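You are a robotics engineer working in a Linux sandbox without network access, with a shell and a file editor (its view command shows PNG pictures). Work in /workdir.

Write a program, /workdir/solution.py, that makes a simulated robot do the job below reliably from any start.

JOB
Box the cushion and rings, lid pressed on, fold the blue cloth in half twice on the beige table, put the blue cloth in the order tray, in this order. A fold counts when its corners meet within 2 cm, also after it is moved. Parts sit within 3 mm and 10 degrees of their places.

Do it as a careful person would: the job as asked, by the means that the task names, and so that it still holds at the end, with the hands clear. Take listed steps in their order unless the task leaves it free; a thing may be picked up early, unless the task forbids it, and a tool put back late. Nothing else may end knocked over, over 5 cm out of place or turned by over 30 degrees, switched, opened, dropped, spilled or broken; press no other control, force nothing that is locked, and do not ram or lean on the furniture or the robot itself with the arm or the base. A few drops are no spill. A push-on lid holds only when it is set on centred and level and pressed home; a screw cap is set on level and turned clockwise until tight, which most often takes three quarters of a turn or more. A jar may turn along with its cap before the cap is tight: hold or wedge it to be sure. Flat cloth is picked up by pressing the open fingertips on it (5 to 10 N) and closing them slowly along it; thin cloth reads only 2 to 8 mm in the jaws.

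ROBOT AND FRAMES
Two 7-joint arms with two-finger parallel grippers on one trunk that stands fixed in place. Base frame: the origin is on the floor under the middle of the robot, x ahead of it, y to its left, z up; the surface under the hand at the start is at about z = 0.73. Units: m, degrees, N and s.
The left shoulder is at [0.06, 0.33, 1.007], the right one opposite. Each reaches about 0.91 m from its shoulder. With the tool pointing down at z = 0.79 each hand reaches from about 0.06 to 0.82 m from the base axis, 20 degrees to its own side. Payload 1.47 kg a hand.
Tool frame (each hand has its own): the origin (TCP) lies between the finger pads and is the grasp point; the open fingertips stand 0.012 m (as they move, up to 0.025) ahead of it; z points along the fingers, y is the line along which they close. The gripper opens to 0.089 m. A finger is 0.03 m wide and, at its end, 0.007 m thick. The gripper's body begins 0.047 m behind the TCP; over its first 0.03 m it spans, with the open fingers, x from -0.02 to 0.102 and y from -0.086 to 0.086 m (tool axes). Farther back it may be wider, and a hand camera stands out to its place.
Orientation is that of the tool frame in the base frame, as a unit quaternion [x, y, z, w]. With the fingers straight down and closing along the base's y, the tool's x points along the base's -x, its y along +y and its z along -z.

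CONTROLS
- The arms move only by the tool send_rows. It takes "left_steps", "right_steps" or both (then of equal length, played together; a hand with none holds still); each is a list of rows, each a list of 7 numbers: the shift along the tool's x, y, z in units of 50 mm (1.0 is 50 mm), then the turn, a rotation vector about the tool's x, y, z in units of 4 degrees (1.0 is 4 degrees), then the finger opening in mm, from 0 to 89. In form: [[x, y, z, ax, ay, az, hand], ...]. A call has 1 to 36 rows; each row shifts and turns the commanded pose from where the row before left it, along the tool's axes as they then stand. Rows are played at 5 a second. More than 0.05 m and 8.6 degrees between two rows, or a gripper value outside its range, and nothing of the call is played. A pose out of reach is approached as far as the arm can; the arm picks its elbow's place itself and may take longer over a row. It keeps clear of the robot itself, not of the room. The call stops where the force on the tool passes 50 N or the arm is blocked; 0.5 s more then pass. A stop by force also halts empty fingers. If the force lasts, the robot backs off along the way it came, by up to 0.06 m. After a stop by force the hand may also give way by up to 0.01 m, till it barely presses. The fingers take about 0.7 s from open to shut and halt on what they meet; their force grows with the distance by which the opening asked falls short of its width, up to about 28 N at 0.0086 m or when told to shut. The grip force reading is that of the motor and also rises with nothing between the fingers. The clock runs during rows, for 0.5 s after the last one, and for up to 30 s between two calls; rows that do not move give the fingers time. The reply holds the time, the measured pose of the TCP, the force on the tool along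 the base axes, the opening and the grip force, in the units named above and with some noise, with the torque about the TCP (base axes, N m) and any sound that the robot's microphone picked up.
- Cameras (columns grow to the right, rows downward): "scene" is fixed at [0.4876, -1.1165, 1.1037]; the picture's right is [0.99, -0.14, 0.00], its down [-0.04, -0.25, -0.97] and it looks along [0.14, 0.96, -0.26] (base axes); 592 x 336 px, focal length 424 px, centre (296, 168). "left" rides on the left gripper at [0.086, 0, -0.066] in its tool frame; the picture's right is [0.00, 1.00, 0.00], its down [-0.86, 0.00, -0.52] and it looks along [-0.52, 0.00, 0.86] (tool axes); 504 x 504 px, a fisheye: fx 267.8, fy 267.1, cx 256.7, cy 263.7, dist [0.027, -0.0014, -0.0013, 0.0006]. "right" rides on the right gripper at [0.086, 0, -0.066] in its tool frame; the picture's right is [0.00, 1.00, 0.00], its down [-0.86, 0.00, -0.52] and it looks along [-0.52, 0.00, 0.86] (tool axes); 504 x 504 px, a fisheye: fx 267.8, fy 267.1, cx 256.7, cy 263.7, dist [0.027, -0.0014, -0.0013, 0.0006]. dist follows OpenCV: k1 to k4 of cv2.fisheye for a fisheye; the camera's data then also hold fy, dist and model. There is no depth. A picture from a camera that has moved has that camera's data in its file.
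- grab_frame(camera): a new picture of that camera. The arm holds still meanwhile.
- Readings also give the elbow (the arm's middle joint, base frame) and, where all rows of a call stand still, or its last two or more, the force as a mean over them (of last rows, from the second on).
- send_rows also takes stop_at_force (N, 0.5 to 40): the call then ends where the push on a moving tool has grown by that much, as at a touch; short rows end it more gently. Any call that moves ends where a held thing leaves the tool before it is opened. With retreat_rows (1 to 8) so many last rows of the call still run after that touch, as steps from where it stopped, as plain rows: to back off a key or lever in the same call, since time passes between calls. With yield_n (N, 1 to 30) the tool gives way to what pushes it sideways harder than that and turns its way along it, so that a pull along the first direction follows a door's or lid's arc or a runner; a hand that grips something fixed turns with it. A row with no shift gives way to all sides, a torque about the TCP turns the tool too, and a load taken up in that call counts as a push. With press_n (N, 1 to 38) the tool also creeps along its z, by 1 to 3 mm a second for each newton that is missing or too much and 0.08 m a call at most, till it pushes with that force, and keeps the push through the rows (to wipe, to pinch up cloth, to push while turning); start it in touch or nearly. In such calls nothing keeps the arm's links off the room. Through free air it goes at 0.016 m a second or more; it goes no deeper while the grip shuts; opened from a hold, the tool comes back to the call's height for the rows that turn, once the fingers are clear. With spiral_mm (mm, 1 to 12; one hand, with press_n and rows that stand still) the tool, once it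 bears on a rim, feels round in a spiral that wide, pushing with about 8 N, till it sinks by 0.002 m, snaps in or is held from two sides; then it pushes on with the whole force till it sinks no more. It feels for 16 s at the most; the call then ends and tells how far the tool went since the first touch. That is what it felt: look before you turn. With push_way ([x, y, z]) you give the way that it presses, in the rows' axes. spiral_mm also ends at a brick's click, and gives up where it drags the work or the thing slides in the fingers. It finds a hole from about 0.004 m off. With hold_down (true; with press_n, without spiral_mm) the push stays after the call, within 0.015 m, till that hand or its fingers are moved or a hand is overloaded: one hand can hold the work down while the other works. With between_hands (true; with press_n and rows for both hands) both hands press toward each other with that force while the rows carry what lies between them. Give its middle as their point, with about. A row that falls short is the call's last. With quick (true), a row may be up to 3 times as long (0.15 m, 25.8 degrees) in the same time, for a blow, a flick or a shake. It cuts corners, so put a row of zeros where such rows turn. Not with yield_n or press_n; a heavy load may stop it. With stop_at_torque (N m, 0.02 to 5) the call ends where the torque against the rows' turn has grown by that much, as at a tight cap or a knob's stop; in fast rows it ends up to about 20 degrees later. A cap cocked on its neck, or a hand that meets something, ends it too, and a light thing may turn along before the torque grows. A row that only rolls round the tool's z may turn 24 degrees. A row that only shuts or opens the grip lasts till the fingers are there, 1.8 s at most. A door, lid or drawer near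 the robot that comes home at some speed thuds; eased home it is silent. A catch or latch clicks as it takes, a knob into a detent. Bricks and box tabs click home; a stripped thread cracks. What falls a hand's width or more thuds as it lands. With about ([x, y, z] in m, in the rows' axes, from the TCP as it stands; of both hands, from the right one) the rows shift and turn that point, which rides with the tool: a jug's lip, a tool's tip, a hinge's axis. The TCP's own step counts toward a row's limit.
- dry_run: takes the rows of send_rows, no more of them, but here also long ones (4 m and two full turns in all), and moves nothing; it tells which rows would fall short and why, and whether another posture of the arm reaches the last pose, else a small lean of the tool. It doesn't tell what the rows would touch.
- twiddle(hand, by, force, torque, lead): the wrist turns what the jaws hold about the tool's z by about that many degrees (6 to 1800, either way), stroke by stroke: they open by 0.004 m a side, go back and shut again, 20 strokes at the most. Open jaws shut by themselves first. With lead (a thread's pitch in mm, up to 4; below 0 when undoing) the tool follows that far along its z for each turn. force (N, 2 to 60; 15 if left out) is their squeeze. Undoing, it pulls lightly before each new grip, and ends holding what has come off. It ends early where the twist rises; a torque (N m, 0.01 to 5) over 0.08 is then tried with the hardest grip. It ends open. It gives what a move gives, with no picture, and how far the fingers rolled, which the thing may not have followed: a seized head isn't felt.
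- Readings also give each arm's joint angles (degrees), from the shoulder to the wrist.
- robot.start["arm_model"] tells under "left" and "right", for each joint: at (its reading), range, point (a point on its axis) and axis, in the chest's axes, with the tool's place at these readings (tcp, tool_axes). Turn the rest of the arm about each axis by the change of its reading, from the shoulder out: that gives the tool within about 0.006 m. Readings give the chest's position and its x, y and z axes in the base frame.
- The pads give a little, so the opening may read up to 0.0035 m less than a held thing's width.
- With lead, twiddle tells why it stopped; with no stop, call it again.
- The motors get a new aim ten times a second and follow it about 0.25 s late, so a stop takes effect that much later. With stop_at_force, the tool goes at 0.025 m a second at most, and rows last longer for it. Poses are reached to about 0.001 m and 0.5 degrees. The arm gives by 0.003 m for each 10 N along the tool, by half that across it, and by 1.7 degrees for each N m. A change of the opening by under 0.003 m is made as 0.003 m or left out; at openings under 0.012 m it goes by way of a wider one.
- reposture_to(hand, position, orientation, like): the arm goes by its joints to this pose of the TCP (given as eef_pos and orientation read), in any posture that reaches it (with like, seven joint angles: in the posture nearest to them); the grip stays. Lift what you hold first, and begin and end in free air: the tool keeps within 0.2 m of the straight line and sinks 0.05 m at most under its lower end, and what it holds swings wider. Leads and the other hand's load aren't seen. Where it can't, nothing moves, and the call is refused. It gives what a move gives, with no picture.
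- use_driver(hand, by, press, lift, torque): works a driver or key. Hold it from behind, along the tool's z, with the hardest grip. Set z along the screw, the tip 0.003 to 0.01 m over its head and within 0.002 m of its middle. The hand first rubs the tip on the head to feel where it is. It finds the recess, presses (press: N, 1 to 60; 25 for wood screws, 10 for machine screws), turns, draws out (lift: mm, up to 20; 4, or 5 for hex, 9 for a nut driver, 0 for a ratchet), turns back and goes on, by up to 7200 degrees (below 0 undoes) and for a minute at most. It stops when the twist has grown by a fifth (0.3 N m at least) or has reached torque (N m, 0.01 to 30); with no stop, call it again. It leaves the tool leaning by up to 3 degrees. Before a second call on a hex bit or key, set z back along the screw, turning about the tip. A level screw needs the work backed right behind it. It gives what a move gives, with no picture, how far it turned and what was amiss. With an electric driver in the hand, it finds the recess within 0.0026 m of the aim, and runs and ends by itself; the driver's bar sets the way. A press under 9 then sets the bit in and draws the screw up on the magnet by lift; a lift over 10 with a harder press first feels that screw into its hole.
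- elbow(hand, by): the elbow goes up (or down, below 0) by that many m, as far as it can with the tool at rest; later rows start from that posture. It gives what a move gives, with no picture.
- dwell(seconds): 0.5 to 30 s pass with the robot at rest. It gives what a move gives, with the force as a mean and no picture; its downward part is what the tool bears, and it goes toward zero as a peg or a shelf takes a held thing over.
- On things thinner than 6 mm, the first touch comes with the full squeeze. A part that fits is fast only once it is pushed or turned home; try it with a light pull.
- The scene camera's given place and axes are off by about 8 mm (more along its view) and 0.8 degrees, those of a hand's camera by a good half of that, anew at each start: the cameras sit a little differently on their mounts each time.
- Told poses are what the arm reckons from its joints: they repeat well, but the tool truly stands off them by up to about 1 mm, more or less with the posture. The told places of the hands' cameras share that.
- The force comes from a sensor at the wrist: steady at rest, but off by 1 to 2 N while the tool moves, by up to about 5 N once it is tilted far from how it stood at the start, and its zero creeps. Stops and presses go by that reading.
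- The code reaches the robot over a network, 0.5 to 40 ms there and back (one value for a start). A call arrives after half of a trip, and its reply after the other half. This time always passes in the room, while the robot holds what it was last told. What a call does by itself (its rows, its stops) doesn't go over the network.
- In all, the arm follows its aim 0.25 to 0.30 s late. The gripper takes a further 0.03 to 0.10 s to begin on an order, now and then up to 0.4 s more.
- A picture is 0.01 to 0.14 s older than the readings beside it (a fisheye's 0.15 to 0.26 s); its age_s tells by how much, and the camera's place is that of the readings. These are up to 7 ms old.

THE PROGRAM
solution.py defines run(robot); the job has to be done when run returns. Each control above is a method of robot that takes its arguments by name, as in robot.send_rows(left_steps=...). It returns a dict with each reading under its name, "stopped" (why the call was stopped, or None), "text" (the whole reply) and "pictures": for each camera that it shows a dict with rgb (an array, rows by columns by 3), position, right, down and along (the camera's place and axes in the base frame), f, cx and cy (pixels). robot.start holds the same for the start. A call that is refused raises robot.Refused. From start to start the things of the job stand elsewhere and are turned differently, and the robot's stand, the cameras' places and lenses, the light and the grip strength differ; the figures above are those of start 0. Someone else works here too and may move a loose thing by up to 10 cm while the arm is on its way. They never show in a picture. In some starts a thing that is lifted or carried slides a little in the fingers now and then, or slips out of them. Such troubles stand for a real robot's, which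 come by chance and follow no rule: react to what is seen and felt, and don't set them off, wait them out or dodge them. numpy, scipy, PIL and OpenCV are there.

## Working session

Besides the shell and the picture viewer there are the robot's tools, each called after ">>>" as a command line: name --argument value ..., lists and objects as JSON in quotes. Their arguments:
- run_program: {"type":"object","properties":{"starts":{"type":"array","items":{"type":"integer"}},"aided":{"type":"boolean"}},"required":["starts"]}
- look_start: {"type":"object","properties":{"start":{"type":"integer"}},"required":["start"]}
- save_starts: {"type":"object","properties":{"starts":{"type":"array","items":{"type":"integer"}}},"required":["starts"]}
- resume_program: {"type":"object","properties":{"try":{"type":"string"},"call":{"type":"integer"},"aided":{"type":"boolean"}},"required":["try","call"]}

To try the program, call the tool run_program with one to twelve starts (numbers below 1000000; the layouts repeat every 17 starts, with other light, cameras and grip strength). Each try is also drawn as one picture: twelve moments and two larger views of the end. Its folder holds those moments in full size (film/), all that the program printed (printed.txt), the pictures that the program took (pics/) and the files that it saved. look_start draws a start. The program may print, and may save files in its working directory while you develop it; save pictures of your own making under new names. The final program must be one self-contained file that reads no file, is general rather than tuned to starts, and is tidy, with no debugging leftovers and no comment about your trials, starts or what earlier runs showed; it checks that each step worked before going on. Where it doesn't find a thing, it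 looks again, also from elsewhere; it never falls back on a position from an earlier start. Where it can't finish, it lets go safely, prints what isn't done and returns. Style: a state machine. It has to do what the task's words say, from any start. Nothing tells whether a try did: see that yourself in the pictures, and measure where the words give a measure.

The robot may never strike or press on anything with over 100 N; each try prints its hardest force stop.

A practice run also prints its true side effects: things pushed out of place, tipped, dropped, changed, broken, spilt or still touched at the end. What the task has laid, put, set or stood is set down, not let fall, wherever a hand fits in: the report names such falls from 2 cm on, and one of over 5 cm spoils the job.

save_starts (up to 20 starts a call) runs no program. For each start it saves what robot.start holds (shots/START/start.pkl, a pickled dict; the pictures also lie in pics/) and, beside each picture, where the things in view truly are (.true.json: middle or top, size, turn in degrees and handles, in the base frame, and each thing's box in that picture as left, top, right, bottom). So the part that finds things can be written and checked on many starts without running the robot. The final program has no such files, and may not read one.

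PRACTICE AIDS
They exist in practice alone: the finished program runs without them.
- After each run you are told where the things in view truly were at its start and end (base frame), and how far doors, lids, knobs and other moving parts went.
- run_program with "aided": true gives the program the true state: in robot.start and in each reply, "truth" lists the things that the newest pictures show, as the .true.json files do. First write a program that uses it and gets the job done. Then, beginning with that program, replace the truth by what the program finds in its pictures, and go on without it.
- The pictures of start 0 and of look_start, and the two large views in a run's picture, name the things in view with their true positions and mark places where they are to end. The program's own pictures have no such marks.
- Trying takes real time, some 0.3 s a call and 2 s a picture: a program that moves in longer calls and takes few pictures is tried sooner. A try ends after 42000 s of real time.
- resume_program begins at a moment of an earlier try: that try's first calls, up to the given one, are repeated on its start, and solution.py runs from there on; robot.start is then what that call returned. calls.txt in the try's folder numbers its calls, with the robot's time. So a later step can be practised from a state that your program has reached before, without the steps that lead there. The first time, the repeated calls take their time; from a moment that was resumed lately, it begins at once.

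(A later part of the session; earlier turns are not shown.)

>>> run_program --starts '[58,59,60,61,62,63,64,65,66,67,68,69]' --aided true

```text
start 58: the program ran to its end; ended at 1038 s after 596 calls; force stops 0; side effects: none; picture: runs/097_start58/film.png
truly, at the start (base frame, m): ring box middle [0.479, -0.032, 0.738], turned 5.0 degrees; ring cushion middle [0.529, -0.284, 0.747], turned -161.0 degrees; copper ring middle [0.385, -0.2, 0.75], turned -110.0 degrees; copper ring middle [0.526, -0.119, 0.741], turned -130.0 degrees; copper ring middle [0.311, -0.214, 0.75], turned 80.0 degrees; ring box lid middle [0.51, -0.215, 0.751], turned 177.0 degrees; blue cloth middle [0.482, 0.215, 0.746], its own corners [[0.531, 0.117, 0.731], [0.491, 0.215, 0.731], [0.406, 0.355, 0.731], [0.553, 0.213, 0.731]], 26% lying open; beige table top [0.646, 0.152, 0.73], turned 90.0 degrees; order tray top [0.44, 0.492, 0.734], turned -105.0 degrees; grey work board middle [0.38, -0.213, 0.737], turned -84.0 degrees; order tray middle [0.44, 0.492, 0.744], turned -105.0 degrees
truly, at the end (base frame, m): ring box middle [0.705, -0.243, 0.738], turned -3.0 degrees; ring box lid middle [0.705, -0.243, 0.762], turned 177.0 degrees; blue cloth middle [0.474, 0.184, 0.736], its own corners [[0.377, 0.163, 0.733], [0.384, 0.169, 0.733], [0.366, 0.184, 0.746], [0.387, 0.187, 0.75]], 25% lying open; beige table top [0.646, 0.152, 0.73], turned 90.0 degrees; order tray top [0.44, 0.492, 0.734], turned -105.0 degrees; grey work board middle [0.382, -0.216, 0.737], turned -86.0 degrees; order tray middle [0.44, 0.492, 0.744], turned -105.0 degrees

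start 59: the program ran to its end; ended at 1027 s after 607 calls; force stops 0; side effects: none; picture: runs/097_start59/film.png
truly, at the start (base frame, m): ring box middle [0.622, -0.084, 0.744], turned 16.0 degrees; ring cushion middle [0.443, -0.346, 0.742], turned 151.0 degrees; copper ring middle [0.515, -0.189, 0.75], turned 81.0 degrees; copper ring middle [0.401, -0.079, 0.75], turned -85.0 degrees; copper ring middle [0.511, -0.086, 0.75], turned 179.0 degrees; ring box lid middle [0.64, -0.166, 0.751], turned 18.0 degrees; blue cloth middle [0.474, 0.145, 0.747], its own corners [[0.54, 0.068, 0.732], [0.479, 0.16, 0.731], [0.395, 0.243, 0.731], [0.532, 0.136, 0.731]], 26% lying open; beige table top [0.696, 0.152, 0.73], turned 90.0 degrees; order tray top [0.53, 0.444, 0.734], turned -113.0 degrees; grey work board middle [0.503, -0.155, 0.737], turned -86.0 degrees; order tray middle [0.53, 0.444, 0.744], turned -113.0 degrees
truly, at the end (base frame, m): ring box middle [0.715, -0.258, 0.738], turned 1.0 degrees; ring box lid middle [0.715, -0.258, 0.762], turned 1.0 degrees; blue cloth middle [0.39, 0.258, 0.752], its own corners [[0.368, 0.284, 0.731], [0.385, 0.239, 0.731], [0.41, 0.176, 0.731], [0.362, 0.172, 0.741]], 18% lying open; beige table top [0.696, 0.152, 0.73], turned 90.0 degrees; order tray top [0.528, 0.447, 0.734], turned -113.0 degrees; order tray middle [0.528, 0.447, 0.744], turned -113.0 degrees; grey work board middle [0.503, -0.155, 0.737], turned -86.0 degrees

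start 60: the program ran to its end; ended at 881 s after 460 calls; force stops 0; side effects: none; picture: runs/097_start60/film.png
truly, at the start (base frame, m): ring box middle [0.37, -0.125, 0.743], turned -34.0 degrees; ring cushion middle [0.507, -0.208, 0.749], turned 31.0 degrees; copper ring middle [0.39, -0.277, 0.75], turned -79.0 degrees; copper ring middle [0.272, -0.443, 0.741], turned 156.0 degrees; copper ring middle [0.25, -0.158, 0.741], turned 149.0 degrees; ring box lid middle [0.414, -0.421, 0.752], turned 138.0 degrees; blue cloth middle [0.407, 0.118, 0.747], its own corners [[0.449, 0.022, 0.731], [0.418, 0.127, 0.731], [0.361, 0.23, 0.731], [0.488, 0.106, 0.731]], 26% lying open; beige table top [0.596, 0.052, 0.73], turned 90.0 degrees; order tray top [0.37, 0.396, 0.734], turned -93.0 degrees; grey work board middle [0.383, -0.283, 0.737], turned -96.0 degrees; order tray middle [0.37, 0.396, 0.744], turned -93.0 degrees
truly, at the end (base frame, m): ring box middle [0.588, -0.372, 0.738], turned -1.0 degrees; ring box lid middle [0.588, -0.372, 0.762], turned 179.0 degrees; blue cloth middle [0.469, 0.117, 0.738], its own corners [[0.306, 0.195, 0.742], [0.426, 0.085, 0.731], [0.651, 0.03, 0.731], [0.497, 0.107, 0.74]], 41% lying open; beige table top [0.596, 0.052, 0.73], turned 90.0 degrees; order tray top [0.37, 0.396, 0.734], turned -93.0 degrees; grey work board middle [0.398, -0.301, 0.737], turned -100.0 degrees; order tray middle [0.37, 0.396, 0.744], turned -93.0 degrees

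start 61: the program ran to its end; ended at 1107 s after 616 calls; force stops 0; side effects: none; picture: runs/097_start61/film.png
truly, at the start (base frame, m): ring box middle [0.318, -0.051, 0.744], turned 85.0 degrees; ring cushion middle [0.414, -0.12, 0.751], turned 57.0 degrees; copper ring middle [0.338, -0.243, 0.75], turned -15.0 degrees; copper ring middle [0.256, -0.358, 0.741], turned 74.0 degrees; copper ring middle [0.516, -0.137, 0.741], turned 127.0 degrees; ring box lid middle [0.455, -0.276, 0.754], turned 4.0 degrees; blue cloth middle [0.398, 0.106, 0.747], its own corners [[0.469, 0.035, 0.731], [0.389, 0.109, 0.731], [0.284, 0.16, 0.731], [0.457, 0.086, 0.732]], 24% lying open; beige table top [0.596, 0.152, 0.73], turned 90.0 degrees; order tray top [0.383, 0.49, 0.734], turned -94.0 degrees; grey work board middle [0.361, -0.2, 0.737], turned -93.0 degrees; order tray middle [0.383, 0.49, 0.744], turned -94.0 degrees
truly, at the end (base frame, m): ring box middle [0.612, -0.237, 0.738], turned 0.0 degrees; ring box lid middle [0.612, -0.237, 0.762], turned 0.0 degrees; blue cloth middle [0.404, 0.133, 0.739], its own corners [[0.358, 0.258, 0.758], [0.354, 0.266, 0.75], [0.574, 0.087, 0.736], [0.399, -0.02, 0.748]], 48% lying open; beige table top [0.596, 0.152, 0.73], turned 90.0 degrees; order tray top [0.383, 0.49, 0.734], turned -94.0 degrees; grey work board middle [0.356, -0.213, 0.737], turned -90.0 degrees; order tray middle [0.383, 0.49, 0.744], turned -94.0 degrees

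start 62: the program ran to its end; ended at 970 s after 537 calls; force stops 1, the hardest at 62 N; side effects: none; picture: runs/097_start62/film.png
truly, at the start (base frame, m): ring box middle [0.493, 0.01, 0.738], turned 90.0 degrees; ring cushion middle [0.314, -0.353, 0.748], turned -90.0 degrees; copper ring middle [0.429, -0.248, 0.75], turned -112.0 degrees; copper ring middle [0.591, -0.12, 0.741], turned 145.0 degrees; copper ring middle [0.471, -0.173, 0.75], turned 156.0 degrees; ring box lid middle [0.306, -0.172, 0.752], turned 80.0 degrees; blue cloth middle [0.404, 0.126, 0.746], its own corners [[0.448, 0.034, 0.731], [0.415, 0.13, 0.731], [0.313, 0.252, 0.731], [0.457, 0.09, 0.731]], 27% lying open; beige table top [0.646, 0.102, 0.73], turned 90.0 degrees; order tray top [0.433, 0.381, 0.734], turned -98.0 degrees; order tray middle [0.433, 0.381, 0.744], turned -98.0 degrees; grey work board middle [0.419, -0.211, 0.737], turned -87.0 degrees
truly, at the end (base frame, m): ring box middle [0.633, -0.28, 0.738], turned 2.0 degrees; ring box lid middle [0.633, -0.28, 0.762], turned 2.0 degrees; blue cloth middle [0.384, 0.029, 0.739], its own corners [[0.408, -0.086, 0.74], [0.393, 0.017, 0.737], [0.393, 0.142, 0.746], [0.529, -0.021, 0.745]], 38% lying open; beige table top [0.646, 0.102, 0.73], turned 90.0 degrees; order tray top [0.433, 0.381, 0.734], turned -98.0 degrees; order tray middle [0.433, 0.381, 0.744], turned -98.0 degrees; grey work board middle [0.422, -0.221, 0.737], turned -87.0 degrees

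start 63: the program ran to its end; ended at 1298 s after 762 calls; force stops 1, the hardest at 50 N; side effects: none; picture: runs/097_start63/film.png
truly, at the start (base frame, m): ring box middle [0.282, -0.201, 0.744], turned 179.0 degrees; ring cushion middle [0.475, -0.249, 0.75], turned -68.0 degrees; copper ring middle [0.342, -0.323, 0.75], turned -178.0 degrees; copper ring middle [0.523, -0.325, 0.741], turned 141.0 degrees; copper ring middle [0.348, -0.51, 0.741], turned -36.0 degrees; ring box lid middle [0.534, -0.466, 0.745], turned 21.0 degrees; blue cloth middle [0.409, 0.02, 0.748], its own corners [[0.445, -0.073, 0.731], [0.412, 0.028, 0.731], [0.361, 0.14, 0.731], [0.505, 0.013, 0.731]], 27% lying open; beige table top [0.596, 0.002, 0.73], turned 90.0 degrees; order tray top [0.418, 0.262, 0.734], turned -116.0 degrees; grey work board middle [0.362, -0.336, 0.737], turned -93.0 degrees; order tray middle [0.418, 0.262, 0.744], turned -116.0 degrees
truly, at the end (base frame, m): ring box middle [0.656, -0.343, 0.738], turned 178.0 degrees; ring box lid middle [0.656, -0.343, 0.762], turned -2.0 degrees; blue cloth middle [0.452, -0.063, 0.733], its own corners [[0.562, -0.223, 0.731], [0.571, 0.089, 0.731], [0.344, 0.09, 0.736], [0.366, -0.189, 0.733]], 79% lying open; beige table top [0.596, 0.002, 0.73], turned 90.0 degrees; order tray top [0.424, 0.246, 0.734], turned -116.0 degrees; grey work board middle [0.355, -0.366, 0.737], turned -91.0 degrees; order tray middle [0.424, 0.246, 0.744], turned -116.0 degrees

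start 64: the program ran to its end; ended at 1022 s after 572 calls; force stops 0; side effects: none; picture: runs/097_start64/film.png
truly, at the start (base frame, m): ring box middle [0.554, -0.224, 0.738], turned 30.0 degrees; ring cushion middle [0.348, 0.099, 0.742], turned -22.0 degrees; copper ring middle [0.335, -0.171, 0.75], turned -167.0 degrees; copper ring middle [0.355, -0.265, 0.75], turned 149.0 degrees; copper ring middle [0.434, -0.266, 0.75], turned -52.0 degrees; ring box lid middle [0.266, -0.253, 0.753], turned -94.0 degrees; blue cloth middle [0.4, 0.226, 0.745], its own corners [[0.44, 0.129, 0.731], [0.41, 0.233, 0.731], [0.346, 0.345, 0.731], [0.478, 0.197, 0.731]], 29% lying open; beige table top [0.596, 0.202, 0.73], turned 90.0 degrees; order tray top [0.414, 0.532, 0.734], turned -112.0 degrees; grey work board middle [0.356, -0.163, 0.737], turned -89.0 degrees
truly, at the end (base frame, m): ring box middle [0.558, -0.106, 0.738], turned 0.0 degrees; ring box lid middle [0.558, -0.106, 0.762], turned -180.0 degrees; blue cloth middle [0.433, 0.212, 0.735], its own corners [[0.538, 0.214, 0.744], [0.529, 0.219, 0.755], [0.534, 0.221, 0.735], [0.538, 0.211, 0.733]], 26% lying open; beige table top [0.596, 0.202, 0.73], turned 90.0 degrees; order tray top [0.414, 0.532, 0.734], turned -112.0 degrees; grey work board middle [0.358, -0.167, 0.737], turned -90.0 degrees; order tray middle [0.414, 0.532, 0.744], turned -112.0 degrees

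start 65: the program ran to its end; ended at 747 s after 451 calls; force stops 0; side effects: none; picture: runs/097_start65/film.png
truly, at the start (base frame, m): ring box middle [0.43, 0.023, 0.738], turned -92.0 degrees; ring cushion middle [0.624, -0.26, 0.742], turned -126.0 degrees; copper ring middle [0.419, -0.231, 0.75], turned 83.0 degrees; copper ring middle [0.426, -0.147, 0.75], turned -30.0 degrees; copper ring middle [0.278, -0.159, 0.741], turned 119.0 degrees; ring box lid middle [0.501, -0.113, 0.754], turned 41.0 degrees; blue cloth middle [0.441, 0.179, 0.747], its own corners [[0.476, 0.059, 0.737], [0.443, 0.174, 0.731], [0.326, 0.285, 0.731], [0.511, 0.195, 0.731]], 31% lying open; beige table top [0.646, 0.152, 0.73], turned 90.0 degrees; order tray top [0.432, 0.451, 0.734], turned -100.0 degrees; order tray middle [0.432, 0.451, 0.744], turned -100.0 degrees; grey work board middle [0.416, -0.198, 0.737], turned -90.0 degrees
truly, at the end (base frame, m): ring box middle [0.612, -0.141, 0.738], turned -178.0 degrees; ring box lid middle [0.612, -0.141, 0.762], turned 2.0 degrees; blue cloth middle [0.422, 0.441, 0.74], its own corners [[0.514, 0.498, 0.737], [0.49, 0.47, 0.735], [0.468, 0.441, 0.737], [0.507, 0.503, 0.742]], 26% lying open; beige table top [0.646, 0.152, 0.73], turned 90.0 degrees; order tray top [0.432, 0.452, 0.734], turned -100.0 degrees; order tray middle [0.432, 0.452, 0.744], turned -100.0 degrees; grey work board middle [0.416, -0.198, 0.737], turned -90.0 degrees

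start 66: the program ran to its end; ended at 892 s after 511 calls; force stops 0; side effects: none; picture: runs/097_start66/film.png
truly, at the start (base frame, m): ring box middle [0.54, -0.356, 0.738], turned -178.0 degrees; ring cushion middle [0.288, -0.325, 0.746], turned -102.0 degrees; copper ring middle [0.413, -0.207, 0.75], turned 57.0 degrees; copper ring middle [0.578, -0.075, 0.741], turned 122.0 degrees; copper ring middle [0.365, -0.051, 0.741], turned -95.0 degrees; ring box lid middle [0.528, -0.251, 0.753], turned 39.0 degrees; blue cloth middle [0.393, 0.121, 0.748], its own corners [[0.435, 0.026, 0.731], [0.397, 0.132, 0.731], [0.299, 0.236, 0.731], [0.427, 0.113, 0.731]], 25% lying open; beige table top [0.646, 0.152, 0.73], turned 90.0 degrees; order tray top [0.435, 0.5, 0.734], turned -90.0 degrees; grey work board middle [0.416, -0.198, 0.737], turned -90.0 degrees
truly, at the end (base frame, m): ring box middle [0.672, -0.261, 0.738], turned 180.0 degrees; ring box lid middle [0.672, -0.261, 0.762], turned 0.0 degrees; blue cloth middle [0.431, 0.49, 0.74], its own corners [[0.359, 0.573, 0.735], [0.364, 0.568, 0.735], [0.358, 0.564, 0.743], [0.365, 0.574, 0.745]], 26% lying open; beige table top [0.646, 0.152, 0.73], turned 90.0 degrees; order tray top [0.435, 0.501, 0.734], turned -90.0 degrees; grey work board middle [0.417, -0.204, 0.737], turned -89.0 degrees; order tray middle [0.435, 0.501, 0.744], turned -90.0 degrees

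start 67: the program ran to its end; ended at 1105 s after 624 calls; force stops 0; side effects: none; picture: runs/097_start67/film.png
truly, at the start (base frame, m): ring box middle [0.319, -0.091, 0.747], turned -8.0 degrees; ring cushion middle [0.502, -0.052, 0.75], turned 45.0 degrees; copper ring middle [0.368, -0.207, 0.75], turned -85.0 degrees; copper ring middle [0.33, -0.26, 0.75], turned 154.0 degrees; copper ring middle [0.324, -0.336, 0.741], turned -120.0 degrees; ring box lid middle [0.624, -0.234, 0.745], turned 150.0 degrees; blue cloth middle [0.414, 0.175, 0.746], its own corners [[0.485, 0.106, 0.731], [0.417, 0.185, 0.731], [0.295, 0.23, 0.731], [0.475, 0.168, 0.731]], 25% lying open; beige table top [0.646, 0.152, 0.73], turned 90.0 degrees; order tray top [0.443, 0.501, 0.734], turned -86.0 degrees; grey work board middle [0.406, -0.177, 0.737], turned -85.0 degrees
truly, at the end (base frame, m): ring box middle [0.616, -0.101, 0.738], turned 1.0 degrees; ring box lid middle [0.616, -0.101, 0.762], turned -179.0 degrees; blue cloth middle [0.376, 0.126, 0.743], its own corners [[0.344, 0.268, 0.732], [0.411, 0.038, 0.747], [0.452, 0.072, 0.738], [0.344, 0.234, 0.731]], 22% lying open; beige table top [0.646, 0.152, 0.73], turned 90.0 degrees; order tray top [0.443, 0.501, 0.734], turned -86.0 degrees; grey work board middle [0.405, -0.178, 0.737], turned -85.0 degrees; order tray middle [0.443, 0.501, 0.744], turned -86.0 degrees

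start 68: the program ran to its end; ended at 947 s after 523 calls; force stops 0; side effects: none; picture: runs/097_start68/film.png
truly, at the start (base frame, m): ring box middle [0.346, -0.172, 0.746], turned 132.0 degrees; ring cushion middle [0.556, -0.238, 0.742], turned -166.0 degrees; copper ring middle [0.394, -0.297, 0.75], turned -97.0 degrees; copper ring middle [0.593, -0.387, 0.741], turned 5.0 degrees; copper ring middle [0.251, -0.288, 0.741], turned -143.0 degrees; ring box lid middle [0.422, -0.386, 0.754], turned 14.0 degrees; blue cloth middle [0.414, 0.066, 0.751], its own corners [[0.482, 0.007, 0.731], [0.414, 0.086, 0.731], [0.319, 0.152, 0.731], [0.475, 0.034, 0.736]], 18% lying open; beige table top [0.596, 0.052, 0.73], turned 90.0 degrees; order tray top [0.431, 0.35, 0.734], turned -103.0 degrees; grey work board middle [0.366, -0.298, 0.737], turned -90.0 degrees; order tray middle [0.431, 0.35, 0.744], turned -103.0 degrees
truly, at the end (base frame, m): ring box middle [0.639, -0.296, 0.738], turned -177.0 degrees; ring box lid middle [0.639, -0.296, 0.762], turned 3.0 degrees; blue cloth middle [0.372, 0.015, 0.738], its own corners [[0.456, -0.093, 0.738], [0.417, -0.133, 0.731], [0.459, 0.151, 0.743], [0.36, 0.077, 0.741]], 43% lying open; beige table top [0.596, 0.052, 0.73], turned 90.0 degrees; order tray top [0.431, 0.35, 0.734], turned -103.0 degrees; order tray middle [0.431, 0.35, 0.744], turned -103.0 degrees; grey work board middle [0.366, -0.298, 0.737], turned -90.0 degrees

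start 69: the program ran to its end; ended at 661 s after 416 calls; force stops 0; side effects: none; picture: runs/097_start69/film.png
truly, at the start (base frame, m): ring box middle [0.389, -0.129, 0.746], turned -106.0 degrees; ring cushion middle [0.358, -0.028, 0.742], turned -17.0 degrees; copper ring middle [0.392, -0.258, 0.75], turned -29.0 degrees; copper ring middle [0.292, -0.219, 0.75], turned -93.0 degrees; copper ring middle [0.496, -0.242, 0.741], turned 1.0 degrees; ring box lid middle [0.288, -0.15, 0.754], turned -17.0 degrees; blue cloth middle [0.454, 0.051, 0.746], its own corners [[0.51, -0.028, 0.731], [0.457, 0.06, 0.731], [0.365, 0.16, 0.731], [0.518, 0.037, 0.731]], 28% lying open; beige table top [0.596, 0.102, 0.73], turned 90.0 degrees; order tray top [0.419, 0.434, 0.734], turned -73.0 degrees; grey work board middle [0.361, -0.256, 0.737], turned -87.0 degrees; order tray middle [0.419, 0.434, 0.744], turned -73.0 degrees
truly, at the end (base frame, m): ring box middle [0.579, -0.307, 0.738], turned -178.0 degrees; ring box lid middle [0.579, -0.307, 0.762], turned 2.0 degrees; blue cloth middle [0.429, 0.416, 0.742], its own corners [[0.347, 0.498, 0.735], [0.383, 0.391, 0.743], [0.353, 0.498, 0.735], [0.369, 0.509, 0.735]], 24% lying open; beige table top [0.596, 0.102, 0.73], turned 90.0 degrees; order tray top [0.419, 0.434, 0.734], turned -73.0 degrees; order tray middle [0.419, 0.434, 0.744], turned -73.0 degrees; grey work board middle [0.361, -0.256, 0.737], turned -87.0 degrees
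```

```bash
cd /workdir; python3 sum.py 097 520
```

```text
58 .28 D o .37 o .29/23 o .30/18 .32/17 D !the cloth is not between the finge! .34 D o .46 o .32 o .30 .32 D o .43 o .61/12 1.03/12 T 1.07/10 | F1 [-18,5,4 5,-4,-2] .55/7 R !stopped in row 2 (left hand): the ! .55/5 | F2 w4.4 [-4,-9,2 -7,13,16 -19,-2,13 XY 22 3D 26] .28/6 | DL !stopped in row 2 (left hand): the ! .28/5 | DL !stopped in row 2 (left hand): the ! .29/6 | DL !stopped in row 2 (left hand): the ! .28/7 | DL !stopped in row 2 (left hand): the ! .28/5 | DL !stopped in row 2 (left hand): the ! .2 ...
59 .30 D o .41/22 o .69/6 !the cloth is not between the finge! o .70/6 !the cloth is not between the finge! o .71/5 !the cloth is not between the finge! o .71/6 !the cloth is not between the finge! o .72/5 !the cloth is not between the finge! o .73/5 !stopped in row 3 (right hand): the! o .77/9 U 1.06/8 T 1.08/10 | F1 [-1,11,7 11,6,3] .55/10 R !stopped in row 2 (left hand): the ! .56/10 | F2 w3.2 [-4,12,1 301,-11,17 308,-9,-2 XY 313 3D 313] !the lower layer is not between the! .55/8 | F2 w3.2 [-3,12,2 304,-16,18 ...
60 .30 D o .37 o .61/24 o .60/22 .62/22 D o .36 o .37 o .66 .70/28 D o .43 o .62/20 o .56/28 .59/25 D o .46 o .71 o .69 .71/25 D o .45/26 o .67/24 o .48/22 .50 D o !time cap! not done: the step 'open' and  
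61 .28 D o .49 o .61 o .39 .42 D o .41 o .65/13 .83/16 U 1.02/7 s 1.04/5 | F1 [0,3,12 17,-2,14] .54/8 R !stopped in row 2 (left hand): the ! .53/9 | F2 w8.4 !stopped in row 3 (left hand): the ! .52/12 D o .60 o .53/13 .85/22 U 1.03/11 | F1 [-2,2,5 16,2,13] .54/9 R !stopped in row 2 (left hand): the ! .53/9 | F2 w8.8 !stopped in row 3 (left hand): the ! .52/15 D o .40 o !time cap! not done: the step 'open' and  
62 .31 D o .44 o .67/19 .79/28 U !the cloth is not between the finge! .82/20 U 1.05/7 | F1 [12,-1,8 13,-3,13] .54/7 R !stopped in row 2 (left hand): the ! .55/7 | F2 w3.4 [5,11,13 316,16,2 302,-7,-2 XY 316 3D 316] !the lower layer is not between the! .56/7 | F2 w9.5 [11,19,17 -19,44,12 155,125,-1 XY 199 3D 199] .30/14 D o .25/22 !a hand cannot reach its place! o .25/22 .27/22 D o .37 o .25 .30/29 D o .28/22 o .23 o !time cap! not done: the step 'open' and  
63 the cushion is not square between the  stopped in row 4 (right hand): the hel the ring cannot be stood up the ring cannot be stood up .35 D !the cloth is not between the finge! .34 D o .43 o .42/29 o .83 .83 U 1.07/10 T 1.00/7 s 1.00/10 T 1.01/5 s 1.02/10 T .99/13 s .99/9 T .96/8 s .96/9 T .98/10 s .99/9 T .95/7 U .92/8 U .90/8 U .91/6 U !the cloth is not between the finge! !time cap! not done: the step 'size up' a 
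64 .33 D o .33 o .36/25 o .30 .33 D o .38 !the cloth is not between the finge! o .39 o .40 .82/19 U 1.04/8 | F1 [-7,6,9 6,-1,1] .55/6 R .54/6 | F2 w4.0 [-9,7,-2 -6,1,8 3,4,20 XY 12 3D 25] .29/5 | DL !stopped in row 2 (left hand): the ! .28/5 | DL !stopped in row 2 (left hand): the ! .28/5 | DL !stopped in row 2 (left hand): the ! .28/6 | DL !stopped in row 2 (left hand): the ! .28/3 | DL !stopped in row 2 (left hand): the ! .28/5 | DL !stopped in row 2 (left hand): the ! .28/5 | DL !stopped in row 2  ...
65 stopped in row 12 (right hand): the he .33 D o .50 o .68/13 1.06/6 T 1.08/6 | F1 [1,-4,1 13,0,10] .55/6 R .55/4 | F2 w4.5 [1,5,2 -12,7,8 1,3,17 XY 14 3D 17] .29/7 | DL !stopped in row 2 (left hand): the ! .29/8 | DL w7.5 [-32,17,-2 -64,35,0 -68,28,5 XY 73 3D 73] {-32,17,-2 -64,35,0 -68,28,5 XY 73 3D 73} done 
66 .28 D o .52 o .63/27 !the cloth is not between the finge! o .64/28 .68/25 D o .42 o .71/26 1.04/26 T 1.04/8 s 1.04/9 T 1.07/6 | F1 [10,-4,4 2,3,0] .54/7 R !stopped in row 2 (left hand): the ! .54/6 | F2 w7.6 [3,-2,0 8,4,16 -3,6,12 XY 11 3D 18] .29/4 | DL w5.2 [5,5,0 9,-1,8 -1,6,10 XY 12 3D 12] {5,5,0 9,-1,8 -1,6,10 XY 12 3D 12} done 
67 .28 D o .37 o .48 1.04/6 T 1.07/24 s 1.07/27 T 1.09/5 | F1 [0,5,2 2,1,1] .56/5 R !stopped in row 2 (left hand): the ! .55/4 | F2 w3.5 [-2,3,1 -12,2,3 -8,0,15 XY 12 3D 17] .29/3 | DL !stopped in row 2 (left hand): the ! .29/4 | DL !stopped in row 2 (left hand): the ! .29/5 | DL !stopped in row 2 (left hand): the ! .28/6 | DL !stopped in row 2 (left hand): the ! .28/3 | DL !stopped in row 2 (left hand): the ! .29/4 | DL !stopped in row 2 (left hand): the ! .28/6 | DL w4.1 [-182,-111,-7 -191,-119,-7  ...
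68 .22/29 D !the cloth is not between the finge! .21/27 D o .28 o .55/21 o .73/27 .76 D o .46 o .67/16 1.04/8 T 1.06/12 | F1 [4,-3,14 68,-1,5] .51/6 R .50/8 | F2 w6.3 [14,70,2 -28,18,4 -6,1,14 XY 72 3D 73] .28/9 D o .25/20 !a hand cannot reach its place! o .25/20 .28/18 D o .34 o .66/18 o .48/23 !time cap! not done: the step 'size up' a 
69 stopped in row 8 (right hand): the hel .32 D o .34 o .66/22 .95 T 1.08/9 | F1 [5,6,14 18,10,0] .56/8 R !stopped in row 2 (left hand): the ! .55/9 | F2 w8.3 [10,-17,0 117,16,11 9,-13,1 XY 118 3D 119] .29/10 | DL w4.5 [11,-16,0 118,11,8 11,-22,0 XY 119 3D 119] {11,-16,0 118,11,8 11,-22,0 XY 119 3D 119} done 
```

```bash
cd /workdir && ls && python3 dev/mkctx.py | tail -3; ls tries 2>/dev/null | tail -15
```

```text
__pycache__
an1.py
an2.py
build.sh
cl.py
close.py
dev
e.py
ed.py
held.py
mont.py
pics
rec.py
runs
sh2.sh
shots
show.sh
solution.py
start0
sum.py
sumlog.sh
tops.py
tops2.py
v
var.sh
49
```

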